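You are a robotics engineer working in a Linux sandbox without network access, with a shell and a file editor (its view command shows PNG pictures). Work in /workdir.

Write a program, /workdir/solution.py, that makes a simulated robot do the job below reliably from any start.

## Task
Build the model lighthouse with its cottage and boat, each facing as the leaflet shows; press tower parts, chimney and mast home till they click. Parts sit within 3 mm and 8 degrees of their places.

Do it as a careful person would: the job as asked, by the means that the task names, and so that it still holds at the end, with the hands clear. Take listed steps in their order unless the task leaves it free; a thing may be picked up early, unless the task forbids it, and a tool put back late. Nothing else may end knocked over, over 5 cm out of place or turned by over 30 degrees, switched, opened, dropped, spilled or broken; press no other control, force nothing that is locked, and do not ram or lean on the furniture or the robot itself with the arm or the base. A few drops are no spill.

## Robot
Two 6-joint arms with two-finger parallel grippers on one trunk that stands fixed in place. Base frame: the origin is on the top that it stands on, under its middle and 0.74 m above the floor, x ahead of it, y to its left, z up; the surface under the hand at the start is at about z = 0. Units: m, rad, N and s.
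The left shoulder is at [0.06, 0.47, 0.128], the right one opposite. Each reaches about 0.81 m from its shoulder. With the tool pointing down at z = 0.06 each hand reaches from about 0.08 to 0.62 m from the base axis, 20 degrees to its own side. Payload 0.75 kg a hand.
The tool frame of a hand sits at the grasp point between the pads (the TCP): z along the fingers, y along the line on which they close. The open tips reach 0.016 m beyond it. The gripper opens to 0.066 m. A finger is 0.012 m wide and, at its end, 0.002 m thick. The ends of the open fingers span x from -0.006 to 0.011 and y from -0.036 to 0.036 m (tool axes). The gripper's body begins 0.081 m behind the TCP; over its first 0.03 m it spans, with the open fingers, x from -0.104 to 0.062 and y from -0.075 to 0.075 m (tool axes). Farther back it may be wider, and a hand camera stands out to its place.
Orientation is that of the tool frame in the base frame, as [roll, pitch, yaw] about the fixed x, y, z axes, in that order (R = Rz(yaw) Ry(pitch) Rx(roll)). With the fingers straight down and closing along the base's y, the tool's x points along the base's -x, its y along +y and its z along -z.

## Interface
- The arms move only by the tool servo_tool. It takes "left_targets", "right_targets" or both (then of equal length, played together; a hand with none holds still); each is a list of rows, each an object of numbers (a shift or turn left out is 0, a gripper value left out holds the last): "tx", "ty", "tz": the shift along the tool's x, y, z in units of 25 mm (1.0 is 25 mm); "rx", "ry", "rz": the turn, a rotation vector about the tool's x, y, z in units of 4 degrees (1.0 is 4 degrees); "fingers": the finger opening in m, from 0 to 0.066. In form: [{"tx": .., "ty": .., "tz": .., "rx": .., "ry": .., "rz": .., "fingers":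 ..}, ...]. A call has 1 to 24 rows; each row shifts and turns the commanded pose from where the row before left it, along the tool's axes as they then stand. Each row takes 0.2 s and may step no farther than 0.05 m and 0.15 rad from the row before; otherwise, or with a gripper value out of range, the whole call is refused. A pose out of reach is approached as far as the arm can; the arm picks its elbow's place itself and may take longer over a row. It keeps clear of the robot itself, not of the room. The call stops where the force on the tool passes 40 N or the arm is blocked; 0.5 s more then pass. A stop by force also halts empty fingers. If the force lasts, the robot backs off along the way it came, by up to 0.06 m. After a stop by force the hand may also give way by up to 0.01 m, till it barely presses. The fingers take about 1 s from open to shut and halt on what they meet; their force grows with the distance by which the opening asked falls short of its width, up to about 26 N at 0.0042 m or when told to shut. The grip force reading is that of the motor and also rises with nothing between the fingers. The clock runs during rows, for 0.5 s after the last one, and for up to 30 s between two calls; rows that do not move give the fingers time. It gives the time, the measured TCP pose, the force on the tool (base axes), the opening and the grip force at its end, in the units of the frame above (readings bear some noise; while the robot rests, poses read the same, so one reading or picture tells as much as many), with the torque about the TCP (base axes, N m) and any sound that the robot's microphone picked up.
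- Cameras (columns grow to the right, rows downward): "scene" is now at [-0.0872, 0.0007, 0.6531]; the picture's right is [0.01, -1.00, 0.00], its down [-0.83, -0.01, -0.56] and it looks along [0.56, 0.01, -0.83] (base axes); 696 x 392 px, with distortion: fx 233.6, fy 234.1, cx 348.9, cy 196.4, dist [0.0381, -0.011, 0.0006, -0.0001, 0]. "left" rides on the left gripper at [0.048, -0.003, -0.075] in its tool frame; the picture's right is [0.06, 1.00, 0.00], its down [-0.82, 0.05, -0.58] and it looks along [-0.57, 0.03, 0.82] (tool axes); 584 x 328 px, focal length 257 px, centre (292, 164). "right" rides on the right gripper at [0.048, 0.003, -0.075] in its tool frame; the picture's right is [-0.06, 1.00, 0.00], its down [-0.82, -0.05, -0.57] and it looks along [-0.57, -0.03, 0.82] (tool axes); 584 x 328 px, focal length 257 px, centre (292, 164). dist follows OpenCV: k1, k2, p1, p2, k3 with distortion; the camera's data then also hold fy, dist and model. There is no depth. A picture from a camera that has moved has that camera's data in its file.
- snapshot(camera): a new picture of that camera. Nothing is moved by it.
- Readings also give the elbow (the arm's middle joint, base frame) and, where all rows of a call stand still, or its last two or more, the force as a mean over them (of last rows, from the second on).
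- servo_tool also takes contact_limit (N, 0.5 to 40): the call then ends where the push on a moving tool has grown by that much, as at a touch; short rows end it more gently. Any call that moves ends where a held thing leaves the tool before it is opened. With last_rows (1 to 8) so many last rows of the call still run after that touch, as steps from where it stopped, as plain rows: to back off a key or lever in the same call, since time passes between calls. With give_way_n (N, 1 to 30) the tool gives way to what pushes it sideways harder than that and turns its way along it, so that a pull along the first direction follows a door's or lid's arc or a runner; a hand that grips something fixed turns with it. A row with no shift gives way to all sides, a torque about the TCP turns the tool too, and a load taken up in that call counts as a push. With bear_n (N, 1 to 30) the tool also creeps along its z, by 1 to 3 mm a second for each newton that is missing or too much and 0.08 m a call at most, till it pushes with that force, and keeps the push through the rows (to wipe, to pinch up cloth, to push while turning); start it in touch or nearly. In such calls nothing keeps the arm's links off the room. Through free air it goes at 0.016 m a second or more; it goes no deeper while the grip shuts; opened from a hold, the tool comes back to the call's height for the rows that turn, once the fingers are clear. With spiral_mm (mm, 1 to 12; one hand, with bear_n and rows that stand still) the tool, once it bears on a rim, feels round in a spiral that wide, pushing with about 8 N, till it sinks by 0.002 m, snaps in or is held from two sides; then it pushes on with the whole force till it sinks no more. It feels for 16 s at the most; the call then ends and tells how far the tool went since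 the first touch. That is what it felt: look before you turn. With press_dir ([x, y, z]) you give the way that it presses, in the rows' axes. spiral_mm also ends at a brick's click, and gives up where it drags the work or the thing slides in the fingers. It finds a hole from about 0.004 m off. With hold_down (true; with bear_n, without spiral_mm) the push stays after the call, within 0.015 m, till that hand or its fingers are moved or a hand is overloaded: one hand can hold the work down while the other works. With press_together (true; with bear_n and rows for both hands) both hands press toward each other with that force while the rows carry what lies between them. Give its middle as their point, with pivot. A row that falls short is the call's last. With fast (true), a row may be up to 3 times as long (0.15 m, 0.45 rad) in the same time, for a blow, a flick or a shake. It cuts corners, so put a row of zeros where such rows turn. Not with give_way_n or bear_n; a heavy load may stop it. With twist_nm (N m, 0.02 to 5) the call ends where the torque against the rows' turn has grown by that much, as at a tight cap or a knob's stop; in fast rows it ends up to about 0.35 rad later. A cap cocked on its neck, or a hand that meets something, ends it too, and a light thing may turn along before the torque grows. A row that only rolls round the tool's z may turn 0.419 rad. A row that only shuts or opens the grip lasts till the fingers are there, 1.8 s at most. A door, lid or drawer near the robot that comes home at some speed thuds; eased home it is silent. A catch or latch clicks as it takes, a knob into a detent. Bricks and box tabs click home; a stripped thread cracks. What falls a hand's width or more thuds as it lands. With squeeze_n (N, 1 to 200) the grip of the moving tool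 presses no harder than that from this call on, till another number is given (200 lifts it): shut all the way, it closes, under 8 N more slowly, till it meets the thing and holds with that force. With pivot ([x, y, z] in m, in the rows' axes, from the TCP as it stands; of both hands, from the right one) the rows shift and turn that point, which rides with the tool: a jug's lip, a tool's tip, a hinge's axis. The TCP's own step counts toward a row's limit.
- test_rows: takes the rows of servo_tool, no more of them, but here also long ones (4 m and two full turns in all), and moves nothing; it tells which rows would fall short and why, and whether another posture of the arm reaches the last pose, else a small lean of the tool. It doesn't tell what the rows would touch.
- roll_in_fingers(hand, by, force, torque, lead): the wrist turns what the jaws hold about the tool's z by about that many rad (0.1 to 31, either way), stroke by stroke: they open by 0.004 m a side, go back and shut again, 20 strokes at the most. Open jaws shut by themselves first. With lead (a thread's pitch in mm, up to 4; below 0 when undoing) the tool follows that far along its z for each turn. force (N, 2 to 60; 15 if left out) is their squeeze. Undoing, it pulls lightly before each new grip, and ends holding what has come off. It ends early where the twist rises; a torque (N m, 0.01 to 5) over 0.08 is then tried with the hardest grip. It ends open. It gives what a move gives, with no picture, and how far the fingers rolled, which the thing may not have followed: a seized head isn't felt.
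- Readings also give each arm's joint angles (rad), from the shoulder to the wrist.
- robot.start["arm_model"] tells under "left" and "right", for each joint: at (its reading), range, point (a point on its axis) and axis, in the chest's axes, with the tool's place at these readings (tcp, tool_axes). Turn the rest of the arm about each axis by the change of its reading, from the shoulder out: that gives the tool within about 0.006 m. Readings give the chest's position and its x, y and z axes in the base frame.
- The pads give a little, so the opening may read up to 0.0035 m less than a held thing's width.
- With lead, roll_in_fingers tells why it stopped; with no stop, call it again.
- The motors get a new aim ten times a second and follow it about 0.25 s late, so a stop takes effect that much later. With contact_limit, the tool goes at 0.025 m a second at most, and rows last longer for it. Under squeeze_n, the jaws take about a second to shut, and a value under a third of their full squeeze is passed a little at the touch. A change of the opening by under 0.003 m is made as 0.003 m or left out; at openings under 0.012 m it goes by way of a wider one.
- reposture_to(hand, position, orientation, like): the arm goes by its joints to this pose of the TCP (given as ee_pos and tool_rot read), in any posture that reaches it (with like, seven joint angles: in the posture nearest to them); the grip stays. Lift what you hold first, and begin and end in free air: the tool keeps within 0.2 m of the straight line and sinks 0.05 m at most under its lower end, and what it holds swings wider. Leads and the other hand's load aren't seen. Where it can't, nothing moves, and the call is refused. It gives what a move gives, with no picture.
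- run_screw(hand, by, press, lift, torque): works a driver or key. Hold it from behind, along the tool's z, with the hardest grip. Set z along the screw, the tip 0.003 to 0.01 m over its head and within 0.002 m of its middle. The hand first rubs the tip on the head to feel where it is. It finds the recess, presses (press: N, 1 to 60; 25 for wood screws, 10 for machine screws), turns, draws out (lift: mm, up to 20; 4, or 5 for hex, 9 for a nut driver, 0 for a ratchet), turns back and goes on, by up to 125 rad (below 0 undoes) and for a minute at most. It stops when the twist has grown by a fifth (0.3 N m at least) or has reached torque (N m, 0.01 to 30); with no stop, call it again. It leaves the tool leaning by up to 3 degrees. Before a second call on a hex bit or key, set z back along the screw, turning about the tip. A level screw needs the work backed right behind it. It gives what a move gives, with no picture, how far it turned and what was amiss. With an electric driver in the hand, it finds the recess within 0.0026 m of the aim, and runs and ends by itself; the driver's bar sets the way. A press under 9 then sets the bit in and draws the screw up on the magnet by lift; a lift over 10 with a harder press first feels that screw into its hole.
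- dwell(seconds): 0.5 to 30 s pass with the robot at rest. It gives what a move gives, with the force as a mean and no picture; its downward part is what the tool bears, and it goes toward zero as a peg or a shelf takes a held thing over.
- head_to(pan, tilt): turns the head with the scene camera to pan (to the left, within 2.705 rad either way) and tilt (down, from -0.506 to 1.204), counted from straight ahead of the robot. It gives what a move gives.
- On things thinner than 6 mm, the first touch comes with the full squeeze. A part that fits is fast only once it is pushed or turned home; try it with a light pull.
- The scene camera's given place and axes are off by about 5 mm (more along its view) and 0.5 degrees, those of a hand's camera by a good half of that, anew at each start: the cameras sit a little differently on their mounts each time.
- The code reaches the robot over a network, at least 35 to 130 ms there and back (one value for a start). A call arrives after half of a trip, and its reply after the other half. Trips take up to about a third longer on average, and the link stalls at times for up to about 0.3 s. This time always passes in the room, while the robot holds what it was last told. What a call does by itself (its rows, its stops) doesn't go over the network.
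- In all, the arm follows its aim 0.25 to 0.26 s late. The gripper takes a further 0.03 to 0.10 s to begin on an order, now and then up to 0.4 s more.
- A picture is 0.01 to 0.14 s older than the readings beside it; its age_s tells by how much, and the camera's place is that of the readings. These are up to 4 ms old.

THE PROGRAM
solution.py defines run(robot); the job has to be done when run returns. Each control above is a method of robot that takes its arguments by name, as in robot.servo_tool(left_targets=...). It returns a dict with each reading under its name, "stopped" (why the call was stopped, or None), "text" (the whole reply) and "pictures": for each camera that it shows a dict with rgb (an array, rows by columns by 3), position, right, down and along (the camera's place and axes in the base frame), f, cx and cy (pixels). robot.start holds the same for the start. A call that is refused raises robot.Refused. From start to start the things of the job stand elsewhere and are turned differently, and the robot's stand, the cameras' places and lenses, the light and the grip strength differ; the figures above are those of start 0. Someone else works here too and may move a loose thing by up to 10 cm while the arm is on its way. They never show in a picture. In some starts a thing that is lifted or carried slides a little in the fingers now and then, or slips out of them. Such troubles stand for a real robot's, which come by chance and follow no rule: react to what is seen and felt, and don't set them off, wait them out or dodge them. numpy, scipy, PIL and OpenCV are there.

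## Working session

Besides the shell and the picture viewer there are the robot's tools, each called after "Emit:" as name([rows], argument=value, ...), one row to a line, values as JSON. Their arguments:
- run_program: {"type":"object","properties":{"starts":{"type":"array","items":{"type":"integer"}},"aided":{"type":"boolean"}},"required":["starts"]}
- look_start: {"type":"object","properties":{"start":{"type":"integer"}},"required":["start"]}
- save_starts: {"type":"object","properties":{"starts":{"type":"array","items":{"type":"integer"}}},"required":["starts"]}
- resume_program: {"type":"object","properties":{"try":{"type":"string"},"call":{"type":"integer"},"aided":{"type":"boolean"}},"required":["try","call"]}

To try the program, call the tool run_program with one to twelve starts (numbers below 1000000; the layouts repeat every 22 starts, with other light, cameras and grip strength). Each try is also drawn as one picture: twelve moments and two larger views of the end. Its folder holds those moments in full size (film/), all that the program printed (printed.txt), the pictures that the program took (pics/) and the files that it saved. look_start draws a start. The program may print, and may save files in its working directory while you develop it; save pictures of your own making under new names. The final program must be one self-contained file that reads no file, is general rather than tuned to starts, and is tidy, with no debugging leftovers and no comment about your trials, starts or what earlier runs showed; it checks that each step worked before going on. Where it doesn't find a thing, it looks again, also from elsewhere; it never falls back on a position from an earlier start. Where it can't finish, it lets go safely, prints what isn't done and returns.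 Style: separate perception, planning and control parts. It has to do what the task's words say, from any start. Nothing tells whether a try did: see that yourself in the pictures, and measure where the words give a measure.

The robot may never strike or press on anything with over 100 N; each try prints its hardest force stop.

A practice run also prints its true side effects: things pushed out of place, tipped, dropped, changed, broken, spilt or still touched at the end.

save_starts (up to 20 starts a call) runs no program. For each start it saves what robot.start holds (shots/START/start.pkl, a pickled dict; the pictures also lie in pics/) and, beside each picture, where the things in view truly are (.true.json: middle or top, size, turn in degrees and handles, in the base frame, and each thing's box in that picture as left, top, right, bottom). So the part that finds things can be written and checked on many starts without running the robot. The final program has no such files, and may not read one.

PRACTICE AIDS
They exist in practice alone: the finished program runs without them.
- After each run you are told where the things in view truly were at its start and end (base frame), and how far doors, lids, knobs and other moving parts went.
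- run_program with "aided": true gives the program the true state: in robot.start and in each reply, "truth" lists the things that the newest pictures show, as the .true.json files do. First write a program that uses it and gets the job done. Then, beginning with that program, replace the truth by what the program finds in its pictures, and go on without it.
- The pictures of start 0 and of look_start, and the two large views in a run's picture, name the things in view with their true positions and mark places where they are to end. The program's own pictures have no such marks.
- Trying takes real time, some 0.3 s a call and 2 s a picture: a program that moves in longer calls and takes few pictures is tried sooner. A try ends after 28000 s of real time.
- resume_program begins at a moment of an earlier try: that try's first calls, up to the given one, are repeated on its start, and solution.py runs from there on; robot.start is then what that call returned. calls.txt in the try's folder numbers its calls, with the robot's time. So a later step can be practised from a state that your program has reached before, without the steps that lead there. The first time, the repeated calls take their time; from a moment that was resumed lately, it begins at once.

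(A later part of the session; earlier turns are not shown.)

View /workdir/pics/a.png

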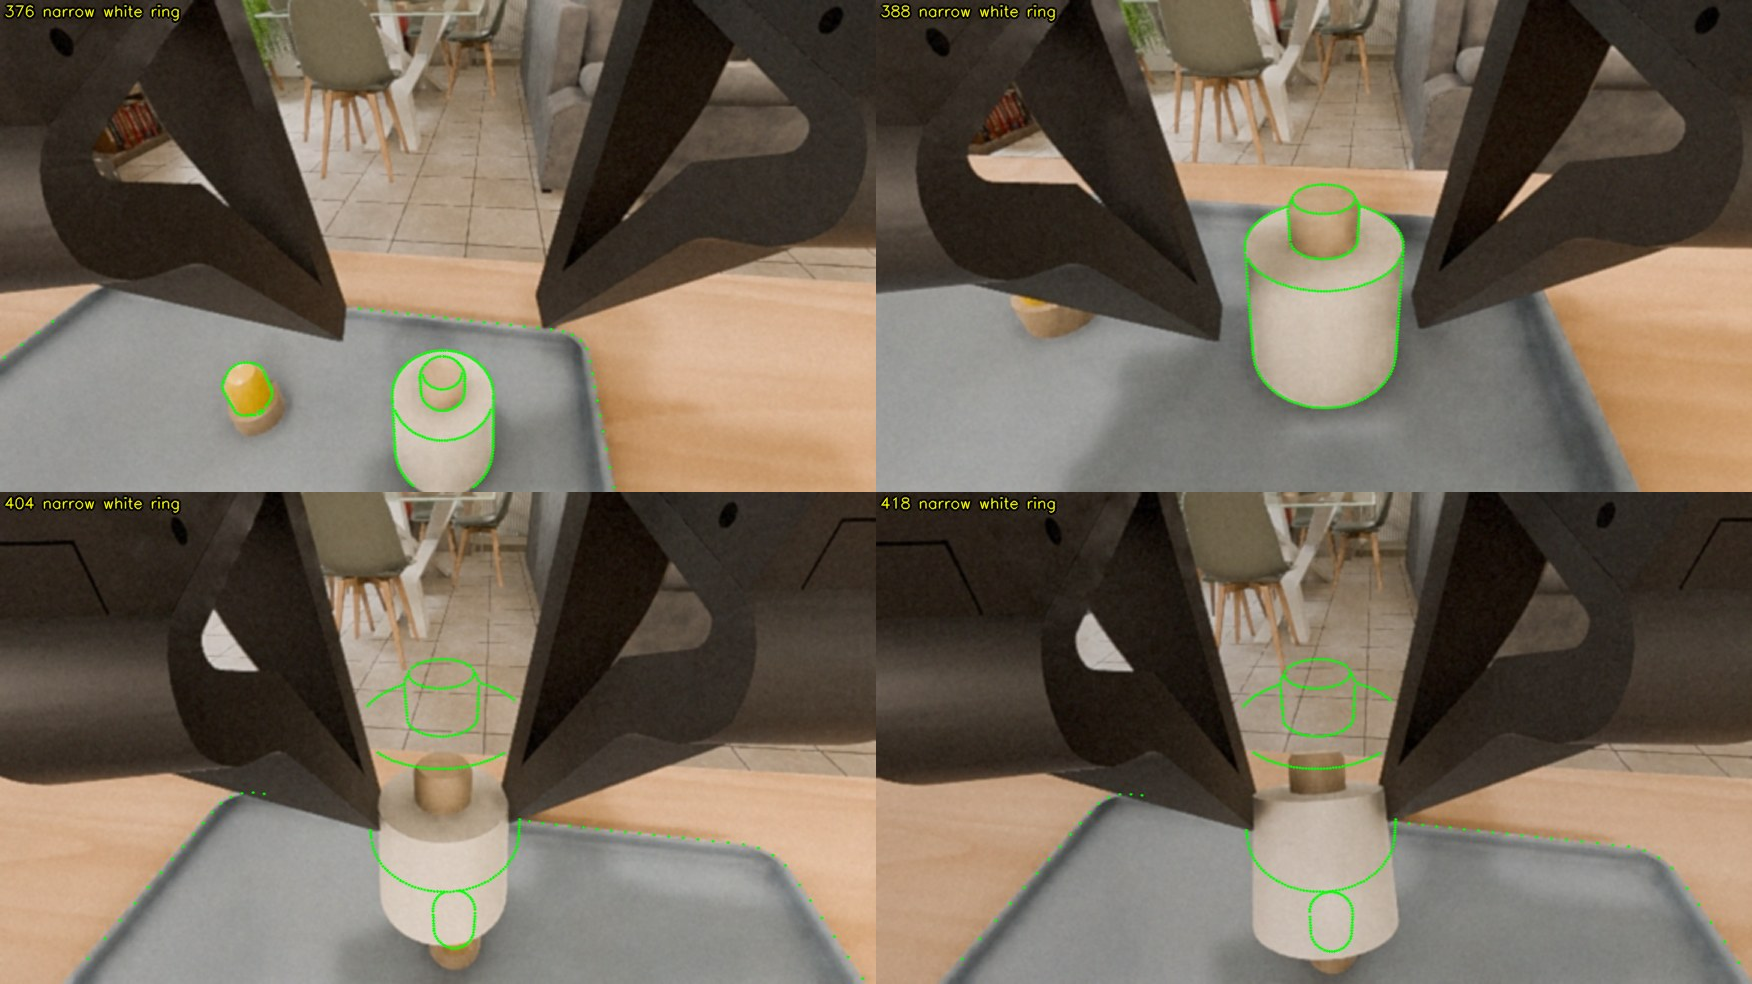

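```bash
cd /workdir && cat src/55_world.py src/80_scout.py
```

```text
# ======================================================================================
# Perception: the world
# ======================================================================================

def reading(reply, side):
    return frame(reply[side + "_ee_pos"], Rotation.from_euler("xyz", reply[side + "_tool_rot"]).as_matrix())


def joints_in(reply, side):
    """The joint angles; the pose is read more finely than the joints are."""
    coarse, fine = np.delete(reply[side + "_joint angles"], 2), backward(side, reading(reply, side))
    return fine if np.abs(fine - coarse).max() < 0.03 else coarse


@dataclass(eq=False)
class Shot:
    """A hand camera's picture with the state of its arm."""
    view: View
    side: str
    joints: np.ndarray
    qualities: dict = field(default_factory=dict)    # of the fit of each thing
    absent: list = field(default_factory=list)       # the things that should show plainly, but don't

    def sight(self, target):
        return unit(target - self.view.pose[:3, 3])


class Ground:
    """A map of the table: how far each place is from its edge, and from clutter that lies on it."""

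    CELL, CLUTTER_TOP = 0.005, 0.15

    def __init__(self):
        self.low = WORKSPACE[0] - WORKSPACE[1] - 0.2
        self.shape = np.rint(2 * (WORKSPACE[1] + 0.2) / self.CELL).astype(int)
        self.inland, self.room = np.ones(self.shape), np.ones(self.shape)

    def survey(self, view, things, middle):
        """Maps the table that has these things on it and lies around the middle."""
        places = np.pad(np.moveaxis(np.indices(self.shape), 0, -1) * self.CELL + self.low, ((0, 0), (0, 0), (0, 1)))
        edges = [table_edge(view, (middle[0] + 0.07, 0, 0), 0, 0.5)]
        edges += [table_edge(view, (WORKSPACE[0, 0], SHOULDER[side][1], 0), -SENSE[side] * 90 * DEG, 0.3) for side in SIDES]
        self.inland = np.min([distance - places @ outward for outward, distance in edges], 0)
        pixels = view.pixels(places)
        free = view.usable & ~view.cover([apply(thing.placed(), thing.kind.mesh.hull) for thing in things], 2)
        oddness = norm((view.lookup(view.tones(), pixels) - PALETTE["table"][:3]) / (0.12, 0.16, 1))
        own = (np.min([norm(places - SHOULDER[side]) for side in SIDES], 0) < 0.24) | (places[..., 0] < 0.15)
        clutter = opened((self.inland > 0) & view.lookup(free, pixels) & (oddness > 2.5) & ~own, 13)
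        clutter |= np.abs(places[..., 1]) > WORKSPACE[1, 1] + 0.12
        self.room = np.minimum(cv2.distanceTransform((~clutter).astype("u1"), cv2.DIST_L2, 5) * self.CELL, 1)

    def cells(self, points):
        return tuple(np.clip(np.rint((points[:, :2] - self.low) / self.CELL).astype(int), 0, self.shape - 1).T)

    def distance(self, points):
        """How far points are from the table and the clutter on it."""
        return np.minimum(points[:, 2], np.hypot(self.room[self.cells(points)], np.maximum(points[:, 2] - self.CLUTTER_TOP, 0)))

    def firm(self, points, margin):
        return self.inland[self.cells(points)] > margin


def table_edge(view, start, azimuth, half_length):
    """The line, going out from a start toward about this azimuth, at which the table's warm colour ends: its normal and its distance."""
    axes, distances = turn(2, azimuth + np.arange(-9, 9.1, 1.5) * DEG), np.arange(0, 0.5, 0.005)
    lines = np.stack(np.meshgrid(distances, np.arange(-half_length, half_length, 0.01), 0, indexing="ij"), -1)[:, :, 0]
    inner, outer = (view.lookup(view.tones(), view.pixels((lines + (gap, 0, 0)) @ np.swapaxes(axes, 1, 2)[:, None] + start))
                    for gap in (-0.012, 0.012))
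    steps = np.clip((inner - outer) @ (1, -1, 0), -0.25, 0.25).mean(-1)
    angle, distance = np.unravel_index(steps.argmax(), steps.shape)
    return axes[angle, :, 0], distances[distance] + axes[angle, :, 0] @ start


def opened(mask, width):
    """The parts of a mask that are at least so many cells wide."""
    return cv2.morphologyEx(mask.astype("u1"), cv2.MORPH_OPEN, cv2.getStructuringElement(cv2.MORPH_ELLIPSE, (width, width))) > 0


class World:
    """What is known about the things on the table, the arms and their cameras."""

    def __init__(self, start):
        self.belief, self.things, self.ground = Belief(), {}, Ground()
        self.tools = {side: Tool(self.belief, side, joints_in(start, side)) for side in SIDES}
        self.openings = {side: start[side + "_opening"] for side in SIDES}
        self.casts = {side: [] for side in SIDES}
        self.clicks = 0        # the joints that have snapped home and not popped out
        self.pops = 0          # the joints that have popped out since all were last shut
        self.mounts = {side: inverse(reading(start, side)) @ View(start["pictures"][side]).pose for side in SIDES}
        self.cameras = {side: Node(self.belief, self.mounts[side], MOUNT_DOUBT, self.tools[side]) for side in SIDES}

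    def put(self, name, kind, pose, covariance, beside=None):
        """Enters a thing, or gives a known one a fresh place. The covariance may be relative to another node."""
        if name not in self.things:
            self.things[name] = Thing(self.belief, name, kind, pose, covariance)
        thing = self.things[name]
        thing.pose, thing.parent, thing.lost = pose if beside is None else inverse(beside.placed()) @ pose, beside, False
        self.belief.reset(thing.slots, np.zeros((6, 6)))
        self.belief.attach(thing, None, covariance)
        return thing

    def loosen(self, thing, noise):
        """Allows for a thing having shifted by so much (base frame)."""
        self.belief.attach(thing, thing.parent, noise)

    def hear(self, reply):
        sounds = reply.get("heard") or ""
        self.clicks += sounds.count("snap") - sounds.count("pop")
        self.pops += sounds.count("pop")
        return reply

    def fitted(self):
        return [self.things[kind.name] for kind in PARTS if kind.name in self.things and self.things[kind.name].home]

    def undone(self, *more):
        """How many joints of the fitted pieces, and of any more, have yet to click."""
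        return sum(thing.kind.clicks for thing in {*more, *self.fitted()}) - self.clicks

    def clicked(self, thing):
        return thing.kind.clicks and self.undone(thing) <= 0

    def present(self):
        return [thing for thing in self.things.values() if thing.known()]

    def knows(self, name):
        return name in self.things and self.things[name].known()

    def held(self, side):
        return [thing for thing in self.present() if thing.parent is self.tools[side]]

    def covered(self, thing):
        return any(other.parent is thing for other in self.present())

    def near(self, place, reach):
        """The things within reach of a place, nearest first."""
        distances = {thing: norm(thing.middle() - place) - thing.kind.mesh.radius for thing in self.present()}
        return sorted((thing for thing in distances if distances[thing] < reach), key=distances.get)

    def seat(self, kind):
        """Where a piece belongs."""
        return self.things[kind.on].placed() @ frame(np.array(kind.seat) * MM)

    def own_seat(self, thing):
        """Of the poses in which a piece sits in its place, the one nearest to how it is turned now."""
        kind = thing.kind
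        seats = self.seat(kind) @ frame(rotation=turn(2, np.arange(0, 360, 1 if kind.round else 360 / kind.fold) * DEG))
        if kind.reversible:
            seats = np.r_[seats, seats @ frame(2 * kind.mesh.middle, turn(1, np.pi))]
        return seats[(seats[:, :3, :3] * thing.placed()[:3, :3]).sum((1, 2)).argmax()]

    def misfit(self, thing):
        """How far the lower end of a piece is from its place, and how far the piece is tilted and turned."""
        place, seat = self.seat(thing.kind)[:3, 3], self.own_seat(thing)
        return np.r_[apply(thing.placed() @ inverse(seat), place) - place, difference(thing.placed(), seat)[3:]]

    def sits(self, thing, height=2.6 * MM, tilt=6 * DEG):
        """Whether a piece is on its peg, no more than so high over its place and so much tilted."""
        miss = self.misfit(thing)
        return norm(miss[:2]) < 2.8 * MM and miss[2] < height and norm(miss[3:5]) < tilt and abs(miss[5]) < 7.5 * DEG

    def on_peg(self, thing):
        return self.sits(thing, (thing.kind.depth - 2) * MM) or self.sits(thing, (thing.kind.depth - 4) * MM, 16 * DEG)

    def reseat(self, thing, height, covariance):
        """Supposes a piece to be at a height over its place."""
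        support = self.things[thing.kind.on]
        thing.pose, thing.parent = inverse(support.placed()) @ shifted(self.own_seat(thing), UP * height), support
        thing.lost = False
        self.belief.reset(thing.slots, covariance)

    def floor(self, points):
        """The height of the table, tray or island under points."""
        heights = np.zeros(len(points))
        for thing in self.present():
            for pose, half, _ in thing.kind.solids if thing.kind.name in ("tray", "island") else ():
                inside = (np.abs(apply(inverse(thing.placed() @ pose), points)[:, :2]) < half[:2]).all(1)
                heights = np.maximum(heights, (pose[2, 3] + half[2]) * inside * (half[:2].min() > 0.02))
        return heights

    def bodies(self, without=None):
        return [(thing.kind.mesh, thing.placed()) for thing in self.present() if thing is not without]

    def take(self, picture, side):
        """Makes a shot of a hand camera's picture, with the fingers masked."""
        view, tool = View(picture, self.casts[side]), self.tools[side]
        joints = backward(side, view.pose @ inverse(self.mounts[side]))
        if np.abs(joints - tool.joints).max() < 0.05:
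            tool.note(joints)
        view.pose = self.cameras[side].placed()
        view.usable &= ~view.cover([apply(tool.placed(), cloud) for cloud in finger_hulls(self.openings[side])], 2)
        return Shot(view, side, tool.joints)

    def views(self, shots):
        """The views of shots, placed by what is now known about the arms."""
        for shot in shots:
            shot.view.pose = self.tools[shot.side].at(shot.joints) @ self.cameras[shot.side].pose
        return [shot.view for shot in shots]

    def match(self, view, camera, thing, slack=0):
        """Fits a thing in a view. Gives None if it is out of sight."""
        pose, matrix = self.belief.relative(thing, camera)
        bodies = [(thing.kind.mesh, pose)] + self.bodies(thing)
        outline = view.outline(bodies)
        length = 0 if outline is None else len(outline.points) * outline.gap
        if length < 30 or (length < 150 and outline.share < 0.2):
            return None
        held = thing.parent is camera.parent    # the looks at a held piece share their errors, and the hand shades it
        prior = matrix @ self.belief.covariance @ matrix.T + (1 + 2 * held) * view.bias(thing.kind.mesh, pose, outline) + slack
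        fit = register(view, bodies, prior, outline)
        if fit is None:
            return None
        colours = 1 if held else colour_match(view, [(thing.kind.mesh, fit.pose)] + bodies[1:]) / 0.45
        found = Match(matrix, prior, difference(fit.pose, pose), fit.information,
                      fit.quality * np.clip(colours, 0.6 * thing.kind.mesh.pale, 1), outline.share)
        if surprise(found.step, prior) > 30:
            found.quality = 0.0
        return found

    def sight(self, shot, thing, slack=None):
        """Fits a thing in a shot and learns from it; slack is how far it may have been shifted since it was last seen.

        Gives the quality of the fit, or None if the thing is out of sight.
        """
        view, camera = shot.view, self.cameras[shot.side]
        view.pose = camera.placed()
        found = self.match(view, camera, thing)
        if found is None:
            return None
        freer = None if slack is None else self.match(view, camera, thing, slack)
        if freer and surprise(freer.step, found.prior) > 14:
            steady = thing.parent is camera.parent and found.quality > thing.clarity - 0.06
            lead = 0.2 if steady and surprise(freer.step - found.step, found.prior) > 14 else -0.03
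            if freer.quality > max(found.quality + lead, GOOD_FIT):
                self.loosen(thing, slack)
                found = self.match(view, camera, thing) or found
        if found.quality > GOOD_FIT:
            self.belief.absorb(found.matrix, found.prior, found.step, found.information)
            view.pose, thing.clarity = camera.placed(), found.quality
        shot.qualities[thing.name] = found.quality
        if found.quality < thing.faintest and found.share > 0.45:
            shot.absent.append(thing)
        return found.quality


@dataclass
class Match:
    matrix: np.ndarray          # how the thing's pose, judged from the camera, depends on the state
    prior: np.ndarray
    step: np.ndarray            # from the expected pose to the one that fits
    information: np.ndarray
    quality: float
    share: float                # how much of the thing's edges is in sight


MOUNT_DOUBT = spread(1.6 * MM, 0.25 * DEG)
# ======================================================================================
# Control: looking around
# ======================================================================================

HEAD_POSES = ((0, 0.9), (0.3, 0.75), (-0.3, 0.75), (0, 1.15), (0, 0.55))    # pan and tilt
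SEARCH_PLACES = ((0.62, 0.25), (0.65, 0.05), (0.42, 0.3), (0.38, 0.05), (0.42, -0.3), (0.62, -0.3), (0.65, -0.1),
                 (0.5, 0.5), (0.25, 0.2), (0.25, -0.2), (0.5, -0.5))
STANDINGS = ((0.2, spread(1.5 * MM, 3 * DEG)), (1, spread(3 * MM, 7 * DEG)), (1, spread(6 * MM, 18 * DEG)))    # share of the peg's height, doubt
FACING_EVIDENCE = 800    # in pixels times log odds
PARKED = np.array([0.0, -0.25, 1.55, 0, 1.3, 0])


def oblique_and_new(target, shots, slant=35 * DEG, fronts=np.zeros((1, 3))):
    """Rates lines of sight: best are those at a slant, well apart from the earlier shots' and against the fronts."""
    earlier = np.reshape([shot.sight(target) for shot in shots], (-1, 3))

    def merit(sights):
        apart = np.arccos(np.clip(sights @ earlier.T, -1, 1)).min(1, initial=1.2)
        return 3 * apart - ((np.arccos(-sights[:, 2]) - slant) / (18 * DEG)) ** 2 + 9 * np.maximum(-sights @ fronts.T, 0).mean(1)
    return merit


class Scout:
    """Takes the cameras where they are needed, and keeps the world up to date."""

    def __init__(self, robot, world, arms):
        self.robot, self.world, self.arms = robot, world, arms
        self.blanks = {kind: [] for kind in PARTS}    # places where a close look didn't find a part

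    def park(self, side):
        if np.abs(self.arms[side].tool.joints - PARKED).max() > 0.15:
            self.arms[side].travel(PARKED)

    def call(self, side):
        """Gives an arm the table to itself."""
        if not self.world.held(OTHER[side]):
            self.park(OTHER[side])
        return self.arms[side]

    def overview(self, pan, tilt):
        self.world.hear(self.robot.head_to(pan=pan, tilt=tilt))
        return View(self.world.hear(self.robot.snapshot(camera="scene"))["pictures"]["scene"])

    def spot(self, view, kind, names, allowed):
        """Looks for large things of one kind in a picture of the whole table."""
        world = self.world
        for guess in [] if all(map(world.knows, names)) else guess_places(world, [view], kind, [np.eye(4)], allowed, len(names) + 1):
            wanted = [name for name in names if not world.knows(name)]
            if wanted and guess.score > 0.38 and not taken(world, kind, guess.pose):
                world.put(wanted[0], kind, guess.pose, resting_doubt(kind, guess.pose, 10 * MM, 1.5 * DEG))
        return all(map(world.knows, names))

    def survey_table(self):
        """Finds the leaflet's stand, gets the arms out of the picture, and finds the island, the trays and any clutter."""
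        world = self.world
        for pose in HEAD_POSES:
            if world.knows("leaflet") or self.spot(self.overview(*pose), KINDS["leaflet"], ["leaflet"], lambda places: places[:, 0] < 0.45):
                break
        for side in SIDES:
            self.park(side)
        for pose in HEAD_POSES:
            view = self.overview(*pose)
            if self.spot(view, KINDS["island"], ["island"], in_workspace):
                world.ground.survey(view, world.present(), world.things["island"].middle())
                complete = self.spot(view, KINDS["tray"], ["first tray", "second tray"], lambda places: world.ground.firm(places, 0.08))
                world.ground.survey(view, world.present(), world.things["island"].middle())
                if complete:
                    return
        if not world.knows("island"):
            raise Trouble("the island isn't to be seen")

    def look(self, arm, things, shifted=()):
        """Takes a picture and fits things in it, in this order; shifted tells how far some may have been shifted."""
        shot = arm.shoot()
        for thing in dict.fromkeys(things):
            self.world.sight(shot, thing, dict(shifted).get(thing))
        return shot

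    def visit(self, sides, target, distance, merit):
        """Takes a hand's camera to a view of a target; gives the arm, or None."""
        plan = plan_view(self.world, [side for side in sides if not self.world.held(side)], target, distance, merit)
        if plan is None:
            return None
        arm = self.call(plan[0])
        if self.world.openings[arm.side] < WIDE_OPEN - 0.004:
            arm.grip(WIDE_OPEN)
        with suppress(Trouble):
            arm.travel(plan[1])
            return arm
        return None

    def survey_kit(self):
        """Looks at the island and the trays with both hands, which also shows where the hands truly are."""
        self.find_fixtures()
        fixtures, shots = [thing for thing in self.world.present() if thing.kind.name in ("island", "tray")], []
        for side in SIDES:
            for thing in fixtures:
                if thing.kind.name == "island" or thing.placed()[1, 3] * SHOULDER[side][1] > 0:
                    target, earlier = thing.placed()[:3, 3], []
                    for _ in range(2):
                        arm = self.visit([side], target, 0.16 + 0.85 * thing.kind.mesh.radius, oblique_and_new(target, earlier))
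                        if arm is not None:
                            earlier.append(self.look(arm, [thing] + [other for other in fixtures if other is not thing]))
                    shots += earlier
        for thing in fixtures:
            thing.lost = not any(shot.qualities.get(thing.name, 0) > 0.6 for shot in shots)
            if thing.lost:
                raise Trouble(f"the {thing.name} isn't where it seemed to be")
        return shots

    def landmarks(self, place, but=None):
        """The known things around a place by which a camera can tell where it is, the island first."""
        things = [thing for thing in self.world.near(place, 0.13) if thing is not but and thing.kind.name != "leaflet"]
        return [self.world.things["island"]] + things[:7]

    def audit(self, shot):
        """Gives the things that matter which a shot should show, but doesn't. Loose ones are lost, fitted ones suspect."""
        gone = [thing for thing in shot.absent if thing.parent is None or (thing.home and not thing.kind.clicks)]
        for thing in gone:
            thing.lost, thing.suspect, thing.home = not thing.home, thing.home, False
        return [thing for thing in gone if thing.kind.on or thing.kind.large]

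    def possible(self, kind, places):
        """Whether a part is worth looking for at these places."""
        blanks = np.reshape(self.blanks[kind], (-1, 1, 3))
        reach = np.min([norm((places - SHOULDER[side])[:, :2]) for side in SIDES], 0)
        return self.world.ground.firm(places, 0) & (reach > 0.22) & (norm((places - blanks)[..., :2]) > 0.02).all(0)

    def take_stock(self):
        """Finds all parts; those that aren't clear from afar get a closer look."""
        world = self.world
        for thing, score in identify(world, world.views(self.survey_kit()), first_rests, self.possible, (0.55, 0.4)).items():
            if score < 0.55:
                self.examine(thing)
        self.search(first_rests)
        for thing in world.present():
            if thing.kind.stand and thing.upright():
                place = thing.placed()[:3, 3] * (1, 1, 0)
                world.put(thing.kind.stand, KINDS[thing.kind.stand], frame(place + UP * world.floor(place[None])), spread(MM, DEG), thing)

    def examine(self, thing):
        """Looks at a loose piece from close by till it is clear how it lies and faces, or that it isn't there."""
        world, kind, shots, fronts, place = self.world, thing.kind, [], np.zeros((1, 3)), thing.middle()
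        thing.faced = False
        for _ in range(6):
            arm = self.visit(SIDES, place, 0.15, oblique_and_new(place, shots, 40 * DEG, fronts))
            if arm is None:
                break
            shots.append(self.look(arm, self.landmarks(place, thing)))
            if len(shots) <= 2:
                score = recognise(world, world.views(shots), thing, place)
                if thing.lost or (len(shots) == 1 and (score < 0.6 or not thing.upright())):
                    continue
            elif thing.lost:
                break
            if kind.facings > 1 and thing.upright():
                poses, scores = facings(world, world.views(shots), thing)
                likely = poses[scores > -FACING_EVIDENCE]
                thing.pose, fronts = poses[scores.argmax()], -likely[:, :3, 1]
                thing.faced = (likely[:, :3, 0] @ thing.pose[:3, 0]).min() > np.cos(12 * DEG)
            if (world.sight(shots[-1], thing) or 0) > GOOD_FIT and (thing.faced or kind.facings == 1 or not thing.upright()):
                break
        thing.lost |= not shots
        thing.examined = not thing.lost
        if thing.lost:
            self.blanks[kind].append(place)

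    def inspect(self, thing):
        """Looks from two sides how a piece stands at its place. It is lost if it isn't there."""
        world, shots, place = self.world, [], self.world.own_seat(thing)[:3, 3]
        if world.clicked(thing):
            return world.reseat(thing, 0, STANDINGS[0][1])
        thing.lost, thing.suspect, thing.home = True, False, False
        for _ in range(2):
            arm = self.visit(SIDES, place, 0.17, oblique_and_new(place, shots, 60 * DEG))
            if arm is None:
                break
            shots.append(self.look(arm, self.landmarks(place)))
            for height, doubt in STANDINGS if thing.lost else ():
                world.reseat(thing, height * thing.kind.depth * MM, doubt)
                thing.lost = (world.sight(shots[-1], thing) or 0) < GOOD_FIT
                if not thing.lost:
                    break
            else:
                world.sight(shots[-1], thing) if thing.known() else None
        if any(shot.qualities.get(thing.name, 1) < 0.5 for shot in shots):
            reconsider(world, world.views(shots), thing)
        thing.examined = not thing.lost

    def accept(self, thing):
        """Enters that a piece sits in its place."""
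        world, support = self.world, self.world.things[thing.kind.on]
        play = (0.15 * DEG, 0.15 * DEG, 1.5 * DEG) if thing.kind.clicks else (0.3 * DEG, 0.3 * DEG, 3 * DEG)
        world.belief.measure(thing, support, world.own_seat(thing), np.linalg.inv(spread(0.3 * MM, play)))
        thing.home, thing.suspect = True, False

    def review(self):
        """Looks again at the pieces that no click holds. Those that have left their places become suspect."""
        world = self.world
        for root in [kind for kind in PARTS if kind.on == "island" and not kind.clicks]:
            things = [thing for thing in world.fitted() if stack(thing.kind)[0] is root and not thing.kind.clicks]
            place = things[-1].middle()
            arm = self.visit(SIDES, place, 0.19, oblique_and_new(place, [], 50 * DEG))
            if arm is not None:
                shot = self.look(arm, self.landmarks(place) + things, dict.fromkeys(things, STANDINGS[1][1]))
                for thing in things:
                    if thing in shot.absent or not world.sits(thing):
                        thing.home, thing.suspect = False, True

    def search(self, resting):
        """Looks for the missing parts: around the places where they were last seen, and then all over the table."""
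        world, shots, lasts, visits = self.world, [], {}, Counter()
        places = [np.array([x, y, 0]) for x, y in SEARCH_PLACES]
        while places:
            missing = [kind for kind in PARTS if not world.knows(kind.name)]
            if not missing:
                return
            for kind in missing:
                if kind.name in world.things and not self.blanks[kind]:
                    lasts.setdefault(kind, world.things[kind.name].middle() * (1, 1, 0))
            kind = min(missing, key=lambda kind: visits[kind] + 3 * (kind not in lasts))
            places.sort(key=lambda place: norm(place - lasts.get(kind, place)))
            target = lasts[kind] if kind in lasts and visits[kind] < 3 else places.pop(0)
            visits[kind] += 1
            arm = self.visit(SIDES, target, 0.26, oblique_and_new(target, shots[-2:], 25 * DEG))
            if arm is not None:
                shots.append(self.look(arm, self.landmarks(target)))
                self.audit(shots[-1])
                self.find_fixtures()
                thresholds = (0.5, 0.2) if len(shots) > 1 else (0.6,)
                for thing in identify(world, world.views(shots[-2:]), resting, self.possible, thresholds):
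                    self.examine(thing)

    def find_fixtures(self):
        """Finds the island and the trays again if any of them has been moved."""
        moved = [thing for thing in self.world.things.values() if thing.lost and thing.kind.large]
        if moved:
            self.survey_table()
        for thing in moved:
            target, shots = thing.middle(), []
            for _ in range(2 * thing.known()):
                arm = self.visit(SIDES, target, 0.3, oblique_and_new(target, shots))
                if arm is not None:
                    shots.append(self.look(arm, [thing] + self.landmarks(target)))
            if not thing.known():
                del self.world.things[thing.name]

    def find_missing(self):
        self.find_fixtures()
        for _ in range(2):
            self.blanks = {kind: [] for kind in PARTS}
            self.search(rests)
        for kind in PARTS:
            if not self.world.knows(kind.name):
                raise GiveUp(f"the {kind.name} isn't to be found")
```

```bash
cd /workdir && cat src/58_search.py
```

```text
# ======================================================================================
# Perception: finding things whose place isn't known
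# ======================================================================================

@dataclass(eq=False)
class Guess:
    kind: Kind
    pose: np.ndarray
    score: float
    level: bool = True    # it lies on level ground

    def doubt(self, shift, angle):
        return resting_doubt(self.kind, self.pose, shift, angle) if self.level else spread(shift + MM, angle)


def resting_doubt(kind, pose, shift, angle):
    """The covariance of a pose on level ground."""
    spins = kind.round and abs(pose[2, 2]) > 0.99
    return spread((shift, shift, 0.4 * MM), (0.15 * DEG, 0.15 * DEG, 0.1 * DEG if spins else angle))


def orientations(kind, rest, step):
    """A resting pose turned all round, with the piece's middle over the origin."""
    rest = shifted(rest, -apply(rest, kind.mesh.middle) * (1, 1, 0))
    upright = abs(rest[2, 2]) > 0.99
    angles = [0] if kind.round and upright else np.arange(0, 360 / (kind.fold if upright else 1 + kind.reversible), step)
    return frame(rotation=turn(2, np.array(angles) * DEG)) @ rest


def sampled(view, mask, seen, materials):
    """For points in a camera's frame: how much they look like the materials, and how much that counts."""
    index = np.clip(np.rint(view.project(seen)), 0, view.size - 1).astype(int)
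    weight = mask[index[..., 1], index[..., 0]] / np.maximum(norm(seen), 0.2) ** 2
    return view.likeness()[materials, index[..., 1], index[..., 0]], weight


def paint_scores(views, masks, mesh, pose, places):
    """How well the colours agree with a body in this pose, shifted to each of the places."""
    points, normals, paint = mesh.scatter(60)
    points, normals = apply(pose, points), normals @ pose[:3, :3].T
    total, weight = np.zeros(len(places)), np.full(len(places), 8.0)
    for view, mask in zip(views, masks):
        seen = apply(inverse(view.pose), places)[:, None] + points @ view.pose[:3, :3]
        likeness, shown = sampled(view, mask, seen, paint)
        shown *= np.maximum(-(unit(seen) * (normals @ view.pose[:3, :3])).sum(-1), 0)
        total += (shown * likeness).sum(1)
        weight += shown.sum(1)
    return total / weight


def blob_scores(views, masks, mesh, middles):
    """How much a small body's main colours show at these points, and how much around them."""
    main = np.flatnonzero(np.bincount(mesh.paint, mesh.areas) > 0.2 * mesh.areas.sum())
    ring = turn(2, np.arange(6) * 60 * DEG)[:, 0] * (1.2 * mesh.radius + 3 * MM)
    totals, weights = np.zeros((2, len(middles))), np.ones((2, len(middles)))
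    for view, mask in zip(views, masks):
        seen = apply(inverse(view.pose), middles)
        likeness, shown = sampled(view, mask, seen, main[:, None])
        totals[0] += likeness.max(0) * shown
        weights[0] += shown
        some = np.flatnonzero(shown)
        likeness, shown = sampled(view, mask, seen[some, None] + ring, main[:, None, None])
        totals[1, some] += (likeness.max(0) * shown).sum(1)
        weights[1, some] += shown.sum(1)
    return totals / weights


def colour_peaks(world, views, masks, kind, poses, allowed, count):
    """The places on the ground where the colours suit a piece best, each as a score and the poses that suit it."""
    mesh, small = kind.mesh, not kind.large
    places = ground_grid(np.clip(mesh.radius / 8, 2.5 * MM, 20 * MM))
    places = places[allowed(places)]
    around = np.zeros(len(places))
    if small:
        places[:, 2] = world.floor(places)
        within, around = blob_scores(views, masks, mesh, places + apply(poses[0], mesh.middle))
        order = np.argsort(around - within)[:1200]
        order = order[within[order] - around[order] > 0.1]
        places, around = places[order], around[order]
    if not len(places):
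        return []
    scores, peaks = np.array([paint_scores(views, masks, mesh, pose, places) for pose in poses]) - 0.7 * around, []
    while len(peaks) < count and scores.max() > 0.15:
        near = norm(places - places[scores.max(0).argmax()]) < 0.8 * mesh.radius + 5 * MM
        local = np.where(near, scores, 0)
        best = [index for index in np.argsort(-local.max(1))[:8 if small else None] if local[index].max() > 0.75 * local.max()]
        peaks.append((local.max(), [shifted(poses[index], places[local[index].argmax()]) for index in best]))
        scores[:, near] = 0
    return peaks


def appraise(world, views, kind, poses, level):
    """Fits a piece from rough poses at one place, and judges it by edges and colours in all views."""
    others, mesh = world.bodies(), kind.mesh
    outlines = [(view, view.outline([(mesh, poses[0])] + others)) for view in views]
    weights = {view: outline.share ** 2 * np.sqrt(len(outline.points) * outline.gap)
               for view, outline in outlines if outline is not None and outline.share > 0.25}
    ranked = sorted(weights, key=weights.get, reverse=True)[:3]
    guesses = [Guess(kind, pose, 0.0, level) for pose in poses]
    for rank, view in enumerate(ranked):
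        for guess in guesses:
            bodies = [(mesh, guess.pose)] + others
            outline = view.outline(bodies)
            doubt = guess.doubt(3 * MM, 3 * DEG) if rank else guess.doubt(3 * MM + mesh.radius / 10, 9 * DEG)
            fit = None if outline is None else register(view, bodies, doubt, outline)
            if fit is not None:
                merit = fit.quality * np.sqrt(colour_match(view, [(mesh, fit.pose)] + others))
                guess.score += merit * weights[view] / sum(weights[view] for view in ranked)
                guess.pose = guess.pose if rank else fit.pose
        guesses = sorted(guesses, key=lambda guess: -guess.score)[:3]
    return guesses[0]


def guess_places(world, views, kind, resting, allowed, count=3, level=True):
    """The best few explanations of the views by a piece in one of these resting poses."""
    grounds = ("tray", "island") if kind.on and kind.name in world.things else ("tray",)
    known = [apply(thing.placed(), thing.kind.mesh.hull) for thing in world.present() if thing.kind.name not in grounds]
    masks = [view.usable & ~view.cover(known) for view in views]
    peaks = [peak for rest in resting for peak in colour_peaks(world, views, masks, kind, orientations(kind, rest, 20), allowed, count)]
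    guesses = [appraise(world, views, kind, poses, level) for _, poses in sorted(peaks, key=lambda peak: -peak[0])[:14]]
    if kind.large:    # a fit across a large thing can agree with two or three of its sides
        variants = [frame((x, y, 0), turn(2, angle)) for x in (0, -0.025, 0.025) for y in (0, -0.025, 0.025) for angle in (0, np.pi / 2)]
        guesses = [appraise(world, views, kind, [guess.pose @ variant], level) for guess in guesses for variant in variants]
    return sorted(guesses, key=lambda guess: -guess.score)


def footprint(kind, pose):
    return cv2.convexHull(apply(pose, kind.mesh.hull)[:, :2].astype("f4") / MM)


def taken(world, kind, pose):
    """Whether a known thing of a piece's own sort stands on the ground that the piece would take up."""
    own = footprint(kind, pose)
    others = [footprint(thing.kind, thing.placed()) for thing in world.present()
              if thing.parent is None and (thing.kind.large if kind.large else thing.kind.on)]
    return any(cv2.intersectConvexConvex(own, other)[0] > (0.06 if kind.large else 0.3) * min(cv2.contourArea(own), cv2.contourArea(other))
               for other in others)


def first_rests(kind):
    """How a piece is laid out at first: upright, and one that tips easily also on its side."""
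    return [shifted(rests(kind)[0], UP * 3 * MM * (kind.stand == "holder"))] + rests(kind)[1:] * (kind.name == "chimney")


def nearest_rest(kind, pose):
    """The resting pose that has the same side down as this pose."""
    return max(rests(kind), key=lambda rest: -abs(rest[2, 2] - pose[2, 2]) if kind.round else rest[2, :3] @ pose[2, :3])


def grounded(world, kind, pose):
    """The pose nearest to this one in which a piece rests on the ground."""
    spins = turn(2, np.arange(0, 360, 2 if kind.lathed else 360 // kind.fold) * DEG)
    ups = np.vstack([rest[2, :3] @ spins * (1, 1, sign) for rest in rests(kind) for sign in (1, -1)[:1 + kind.reversible]])
    rotation = Rotation.align_vectors(UP, pose[:3, :3] @ ups[(ups @ pose[2, :3]).argmax()])[0].as_matrix() @ pose[:3, :3]
    middle = apply(pose, kind.mesh.middle)
    height = world.floor(middle[None])[0] - (kind.mesh.hull @ rotation[2]).min()
    return frame(np.r_[(middle - rotation @ kind.mesh.middle)[:2], height], rotation)


def enter(world, guess):
    return world.put(guess.kind.name, guess.kind, guess.pose, guess.doubt(2 * MM, 5 * DEG), world.things["island"])


def identify(world, views, resting, allowed, thresholds):
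    """Enters the missing pieces that the views show, the clearest first. Gives them with their scores."""
    scores = {}
    for least in thresholds:
        guesses = [guess for kind in PARTS if not world.knows(kind.name)
                   for guess in guess_places(world, views, kind, resting(kind), lambda places: allowed(kind, places))]
        for guess in sorted(guesses, key=lambda guess: -guess.score):
            if guess.score > least and not world.knows(guess.kind.name) and not taken(world, guess.kind, guess.pose):
                thing = world.things.get(guess.kind.name)
                if thing is not None and norm(thing.middle() - apply(guess.pose, guess.kind.mesh.middle)) < 0.01:
                    thing.faintest *= 0.6    # it had only been overlooked
                scores[enter(world, guess)] = guess.score
    return scores


def recognise(world, views, thing, place):
    """Settles from close views how a piece lies at a place, trying the likely ways first. It is lost if it isn't there."""
    kind, thing.lost = thing.kind, True
    ways = [(first_rests(kind), True, -0.02), (rests(kind), True, 0.04), (tumbles(kind), False, 0.05)]
    best = appraise(world, views, kind, [grounded(world, kind, thing.placed())], True)
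    for resting, level, lead in ways if len(views) > 1 else ways[:1]:
        guesses = guess_places(world, views, kind, resting, lambda places: norm((places - place)[:, :2]) < 0.03, 2, level)
        if guesses and guesses[0].score > best.score + lead:
            best = guesses[0]
        if best.score > 0.68:
            break
    if best.score > (0.38 if best.level else 0.44):
        enter(world, best)
    return best.score


def reconsider(world, views, thing):
    """Tries whether the views are better explained by a piece that stands askew at its place."""
    kind, seat, lost, thing.lost = thing.kind, world.own_seat(thing), thing.lost, True
    steps = [np.r_[UP * height * MM, turn(2, azimuth * DEG)[:, 0] * 18 * DEG]
             for height in (kind.depth / 2, kind.depth) for azimuth in range(0, 360, 45)]
    askew = appraise(world, views, kind, [nudge(seat, step) for step in steps], False)
    if askew.score > max(appraise(world, views, kind, [thing.placed()], True).score + 0.08, 0.4):
        world.reseat(thing, 0, spread(1.5 * MM, 3 * DEG))
        thing.pose, lost = inverse(thing.parent.placed()) @ askew.pose, False
    thing.lost = lost


def facings(world, views, thing):
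    """The poses in which a piece shows much the same outline, and how well the colours in the views suit each."""
    kind, pose, others = thing.kind, thing.placed(), world.bodies(thing)
    poses = pose @ frame(rotation=turn(2, np.arange(kind.facings) * 2 * np.pi / kind.facings))
    scores = np.zeros(len(poses))
    for view in views:
        grids = [interior(view, [(kind.mesh, pose)] + others, 800) for pose in poses[[0, len(poses) // 2]]]
        pixels = np.vstack([grid[0] for grid in grids])
        if len(pixels) > 20:
            odds = np.array([likelihood(view.lookup(view.tones(), pixels), material) for material in range(len(MATERIALS))])
            odds[0] = odds[:3].max(0)
            odds = np.log(odds / odds[[0, *np.unique(kind.mesh.paint)]].max(0) + 0.02)
            paints = np.array([view.cast([(kind.mesh, pose)], pixels)[2] for pose in poses])
            scores += odds[paints, np.arange(len(pixels))].sum(1) * grids[0][2] / 2
    return poses, scores - scores.max()
```

```bash
cd /workdir && awk '/== .* pick wheelhouse/{f=1} f' runs/042_start81/log.txt | grep -v "^    " | head -48 | cut -c1-150; echo; for s in 75 70 79; do echo "--- $s"; grep -n -B3 "TROUBLE\|passes 40\|force" runs/042_start$s/log.txt | cut -c1-160 | head -24; done
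```

```text
== 1205 pick wheelhouse left exact w26 lean 48 at [0.495 0.244 0.031] q [ 0.28  0.43  1.93  1.22  0.67 -1.94]
  look 1209 l islan 0.79 ft 0.88 wheel 0.84 
  look 1212 l islan 0.84 ft 0.83 wheel 0.89 
  look 1216 l ft 0.92 wheel 0.86 
  look 1221 l ft 0.92 wheel 0.86 
  look 1230 l wheel 0.84 
== 1230 fit wheelhouse left exact w26 lean 47 at [ 0.616 -0.007  0.061] q [ 0.73  1.07  0.58 -0.    0.69 -0.09]
  !! 1231 stopped in row 14 (left hand): the held thing left the tool; the commanded pose is now the measured one 
TROUBLE 1231 stopped in row 14 (left hand): the held thing left the tool; the commanded pose is now the measured one
== 1231 back off
== 1233 search ['wheelhouse']
  look 1238 l islan 0.93 boat 0.59 ft 0.87 roof 0.85 chimn 0.68 foot 0.91 
  identified 
  look 1242 l islan 0.89 boat 0.60 ft 0.96 roof 0.77 chimn 0.87 
  identified wheelhouse 0.49
== 1242 examine wheelhouse [ 0.556 -0.015  0.04 ]
  look 1245 l islan 0.88 cotta 0.84 roof 0.80 boat 0.66 chimn 0.91 foot 0.90 
  recognised 0.23 False
  look 1250 r islan 0.78 cotta 0.82 roof 0.77 boat 0.50 chimn 0.71 ft 0.93 foot 0.86 
  recognised 0.46 True
  look 1256 l islan 0.86 cotta 0.86 roof 0.79 boat 0.67 chimn 0.85 
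  look 1259 l islan 0.89 cotta 0.87 roof 0.81 boat 0.70 chimn 0.89 ft 0.93 
  look 1262 l islan 0.86 cotta 0.90 roof 0.83 boat 0.52 chimn 0.81 ft 0.90 
  examined True 
TROUBLE 1262 no arm can bring the wheelhouse to its place
== 1262 examine wheelhouse [ 0.548 -0.009  0.05 ]
  look 1265 l islan 0.86 cotta 0.85 roof 0.79 chimn 0.89 boat 0.71 ft 0.86 
  recognised 0.24 False
  look 1271 r islan 0.80 cotta 0.85 roof 0.86 chimn 0.71 ft 0.92 foot 0.89 
  recognised 0.47 True
  examined True 
TROUBLE 1271 no arm can bring the wheelhouse to its place
== 1271 examine wheelhouse [ 0.532 -0.017  0.046]
  look 1274 r islan 0.77 cotta 0.81 roof 0.78 chimn 0.66 boat 0.59 ft 0.90 foot 0.88 
  recognised 0.20 False
  look 1280 l islan 0.85 cotta 0.84 roof 0.82 chimn 0.84 boat 0.64 foot 0.96 
  recognised 0.61 True
  examined True 
TROUBLE 1280 no arm can bring the wheelhouse to its place
== 1280 examine wheelhouse [ 0.551 -0.008  0.04 ]
  look 1283 l islan 0.87 cotta 0.83 roof 0.83 boat 0.62 ft 0.93 chimn 0.91 
  recognised 0.22 False
  look 1289 r islan 0.82 cotta 0.88 roof 0.83 ft 0.87 chimn 0.76 foot 0.87 
  recognised 0.31 False
  look 1295 l islan 0.87 cotta 0.80 roof 0.85 boat 0.62 chimn 0.89 foot 0.91 
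  examined False 
== 1295 search ['wheelhouse']
  look 1299 l islan 0.91 boat 0.57 roof 0.83 ft 0.91 chimn 0.69 

--- 75
1157-    1162 creep e[-1.5 -0.8 0.5] lag 3 -1 -7 3 -9 -1 F -6 -8 5 op 43.0 
1158-    1163 creep e[2.3 0.1 6.8] lag 7 9 -5 2 -6 14 F -10 -12 12 op 43.0 
1159-  look 1164 r islan 0.33 wheel 0.90 
1160:TROUBLE 1165 something is in the way of the right hand
--
1398-    1405 press21 e[0.3 0.3 -0.4] lag 0 43 21 -2 8 -14 F -17 -14 22 op 11.3  rel[-0.0 -0.2 0.7] tilt 1.0
1399-    1406 press24 e[0.1 0.1 -0.2] lag 0 39 31 -4 27 -17 F 8 6 24 op 11.4  rel[0.0 -0.1 0.5] tilt 1.2
1400-    1407 press27 e[-0.1 -0.1 0.0] lag 0 50 31 -4 11 -17 F -16 -13 25 op 11.4  rel[-0.1 -0.2 0.5] tilt 1.2
1401:  !! 1408 stopped in row 2 (right hand): the force on the tool passed its limit at 40 N (the readings are from after the stop); the commanded pose is now t
1402:TROUBLE 1408 stopped in row 2 (right hand): the force on the tool passed its limit at 40 N (the readings are from after the stop); the commanded pose is no
--
1406-    1411 creep e[0.2 0.5 2.4] lag 0 -14 -6 -5 4 1 F -5 -4 -4 op 17.4 
1407-    1412 creep e[1.0 0.3 10.2] lag 0 4 -1 -2 0 0 F -16 -13 -1 op 17.4 
1408-    1413 creep e[0.9 -0.3 1.0] lag 0 9 -21 2 17 -3 F 6 4 2 op 17.4 
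1409:TROUBLE 1414 something is in the way of the right hand
--- 70
1542-    1565 press30 e[-0.2 0.1 0.0] lag 1 37 14 0 0 0 F -4 -5 26 op 5.2  rel[-1.1 -1.3 -0.6]
1543-    1566 press33 e[0.4 0.1 -0.0] lag 2 41 16 0 -20 0 F -2 -4 35 op 5.2  rel[-0.7 -1.2 -0.7]
1544-    1567 press36 e[-0.1 0.0 -0.1] lag 3 45 17 0 0 0 F 5 6 35 op 5.2  rel[-0.8 -1.2 -0.7]
1545:  !! 1568 stopped in row 1 (right hand): the force on the tool passed its limit at 41 N (the readings are from after the stop); the commanded pose is now t
1546:TROUBLE 1568 stopped in row 1 (right hand): the force on the tool passed its limit at 41 N (the readings are from after the stop); the commanded pose is no
--- 79
135-    147 grip e[-4.1 -0.8 1.7] lag -2 -18 -6 -5 2 0 F 8 0 2 op 64.6 
136-    149 travel e[1.0 -1.3 0.3] lag 0 -6 -1 6 -1 -3 F 2 1 4 op 64.6 
137-  look 150 r st 0.94 nrr 0.72 nwr 0.85 glass 0.71 beaco 0.82 holde 0.38 wrr 0.00! 
138:TROUBLE 150 the wide red ring isn't where it was
--
1004-== 998 pick roof right exact w56 lean 45 at [0.23  0.187 0.02 ] q [ 1.5   1.1   0.65 -0.74  0.96  1.33]
1005-    1001 travel e[-3.9 1.7 2.1] lag -2 -17 -18 0 3 0 F 1 0 -6 op 65.9 
1006-    1002 grip e[-3.6 -2.7 3.1] lag 2 -20 0 -4 0 3 F 8 1 4 op 65.9 
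1007:TROUBLE 1002 there is no free path for the right arm
--
1016-== 1006 pick roof right exact w56 lean 45 at [0.231 0.188 0.02 ] q [ 1.5   1.11  0.64 -0.73  0.97  1.32]
1017-    1008 travel e[-4.7 -0.2 2.5] lag 0 -15 -18 0 2 3 F 1 0 -5 op 65.9 
1018-    1009 grip e[-0.8 0.2 0.7] lag 0 -16 -6 -1 -1 2 F 6 -0 3 op 65.9 
1019:TROUBLE 1009 there is no free path for the right arm
```

```bash
cd /workdir/dev && export OMP_NUM_THREADS=1 OPENBLAS_NUM_THREADS=1 && cat t53.py; ls ../runs/042_start81/v* | tail -4; python3 t53.py 042_start81 1230 1245 1280 1622; awk '/== .* pick wheelhouse/{f=1} f' ../runs/042_start81/log.txt | grep "^==\|TROUBLE" | tail -n +18 | cut -c1-120 | grep -v "no arm"
```

```text
exec(open('/workdir/dev/lib.py').read())
# t53 run n n n : overlay pictures side by side
run=sys.argv[1]; F=sorted(glob.glob(f'/workdir/runs/{run}/v*.jpg'))
def get(n):
    global run,F
    if ':' in n: run,n=n.split(':'); F=sorted(glob.glob(f'/workdir/runs/{run}/v*.jpg'))
    im=cv2.imread(min(F,key=lambda f:abs(int(f[-8:-4])-int(n)))); return im if os.environ.get('FULL') else im[90:,208:668]
sheet([get(n) for n in sys.argv[2:]],2 if os.environ.get('FULL') else 3)
../runs/042_start81/v1613.jpg
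../runs/042_start81/v1616.jpg
../runs/042_start81/v1619.jpg
../runs/042_start81/v1622.jpg
== 1331 examine wheelhouse [ 0.532 -0.018  0.046]
== 1352 pick wheelhouse left pinch w29 lean 47 at [0.545 0.01  0.05 ] q [ 0.61  1.02  0.72  0.71  1.05 -1.26]
TROUBLE 1359 the left arm can't reach so far
== 1359 back off
== 1366 examine wheelhouse [ 0.552 -0.011  0.04 ]
== 1382 search ['wheelhouse']
== 1390 examine wheelhouse [0.674 0.039 0.01 ]
== 1404 examine wheelhouse [0.644 0.025 0.026]
== 1410 examine wheelhouse [0.613 0.002 0.032]
== 1430 examine wheelhouse [ 0.635 -0.012  0.028]
== 1442 examine wheelhouse [ 0.645 -0.032  0.013]
== 1460 examine wheelhouse [ 0.654 -0.023  0.01 ]
== 1478 examine wheelhouse [ 0.65  -0.026  0.01 ]
== 1496 examine wheelhouse [ 0.654 -0.026  0.01 ]
== 1514 examine wheelhouse [ 0.65  -0.026  0.01 ]
== 1532 examine wheelhouse [ 0.654 -0.026  0.01 ]
== 1550 examine wheelhouse [ 0.65  -0.025  0.01 ]
== 1568 examine wheelhouse [ 0.653 -0.026  0.01 ]
== 1586 examine wheelhouse [ 0.649 -0.024  0.01 ]
== 1604 examine wheelhouse [ 0.653 -0.025  0.01 ]
```

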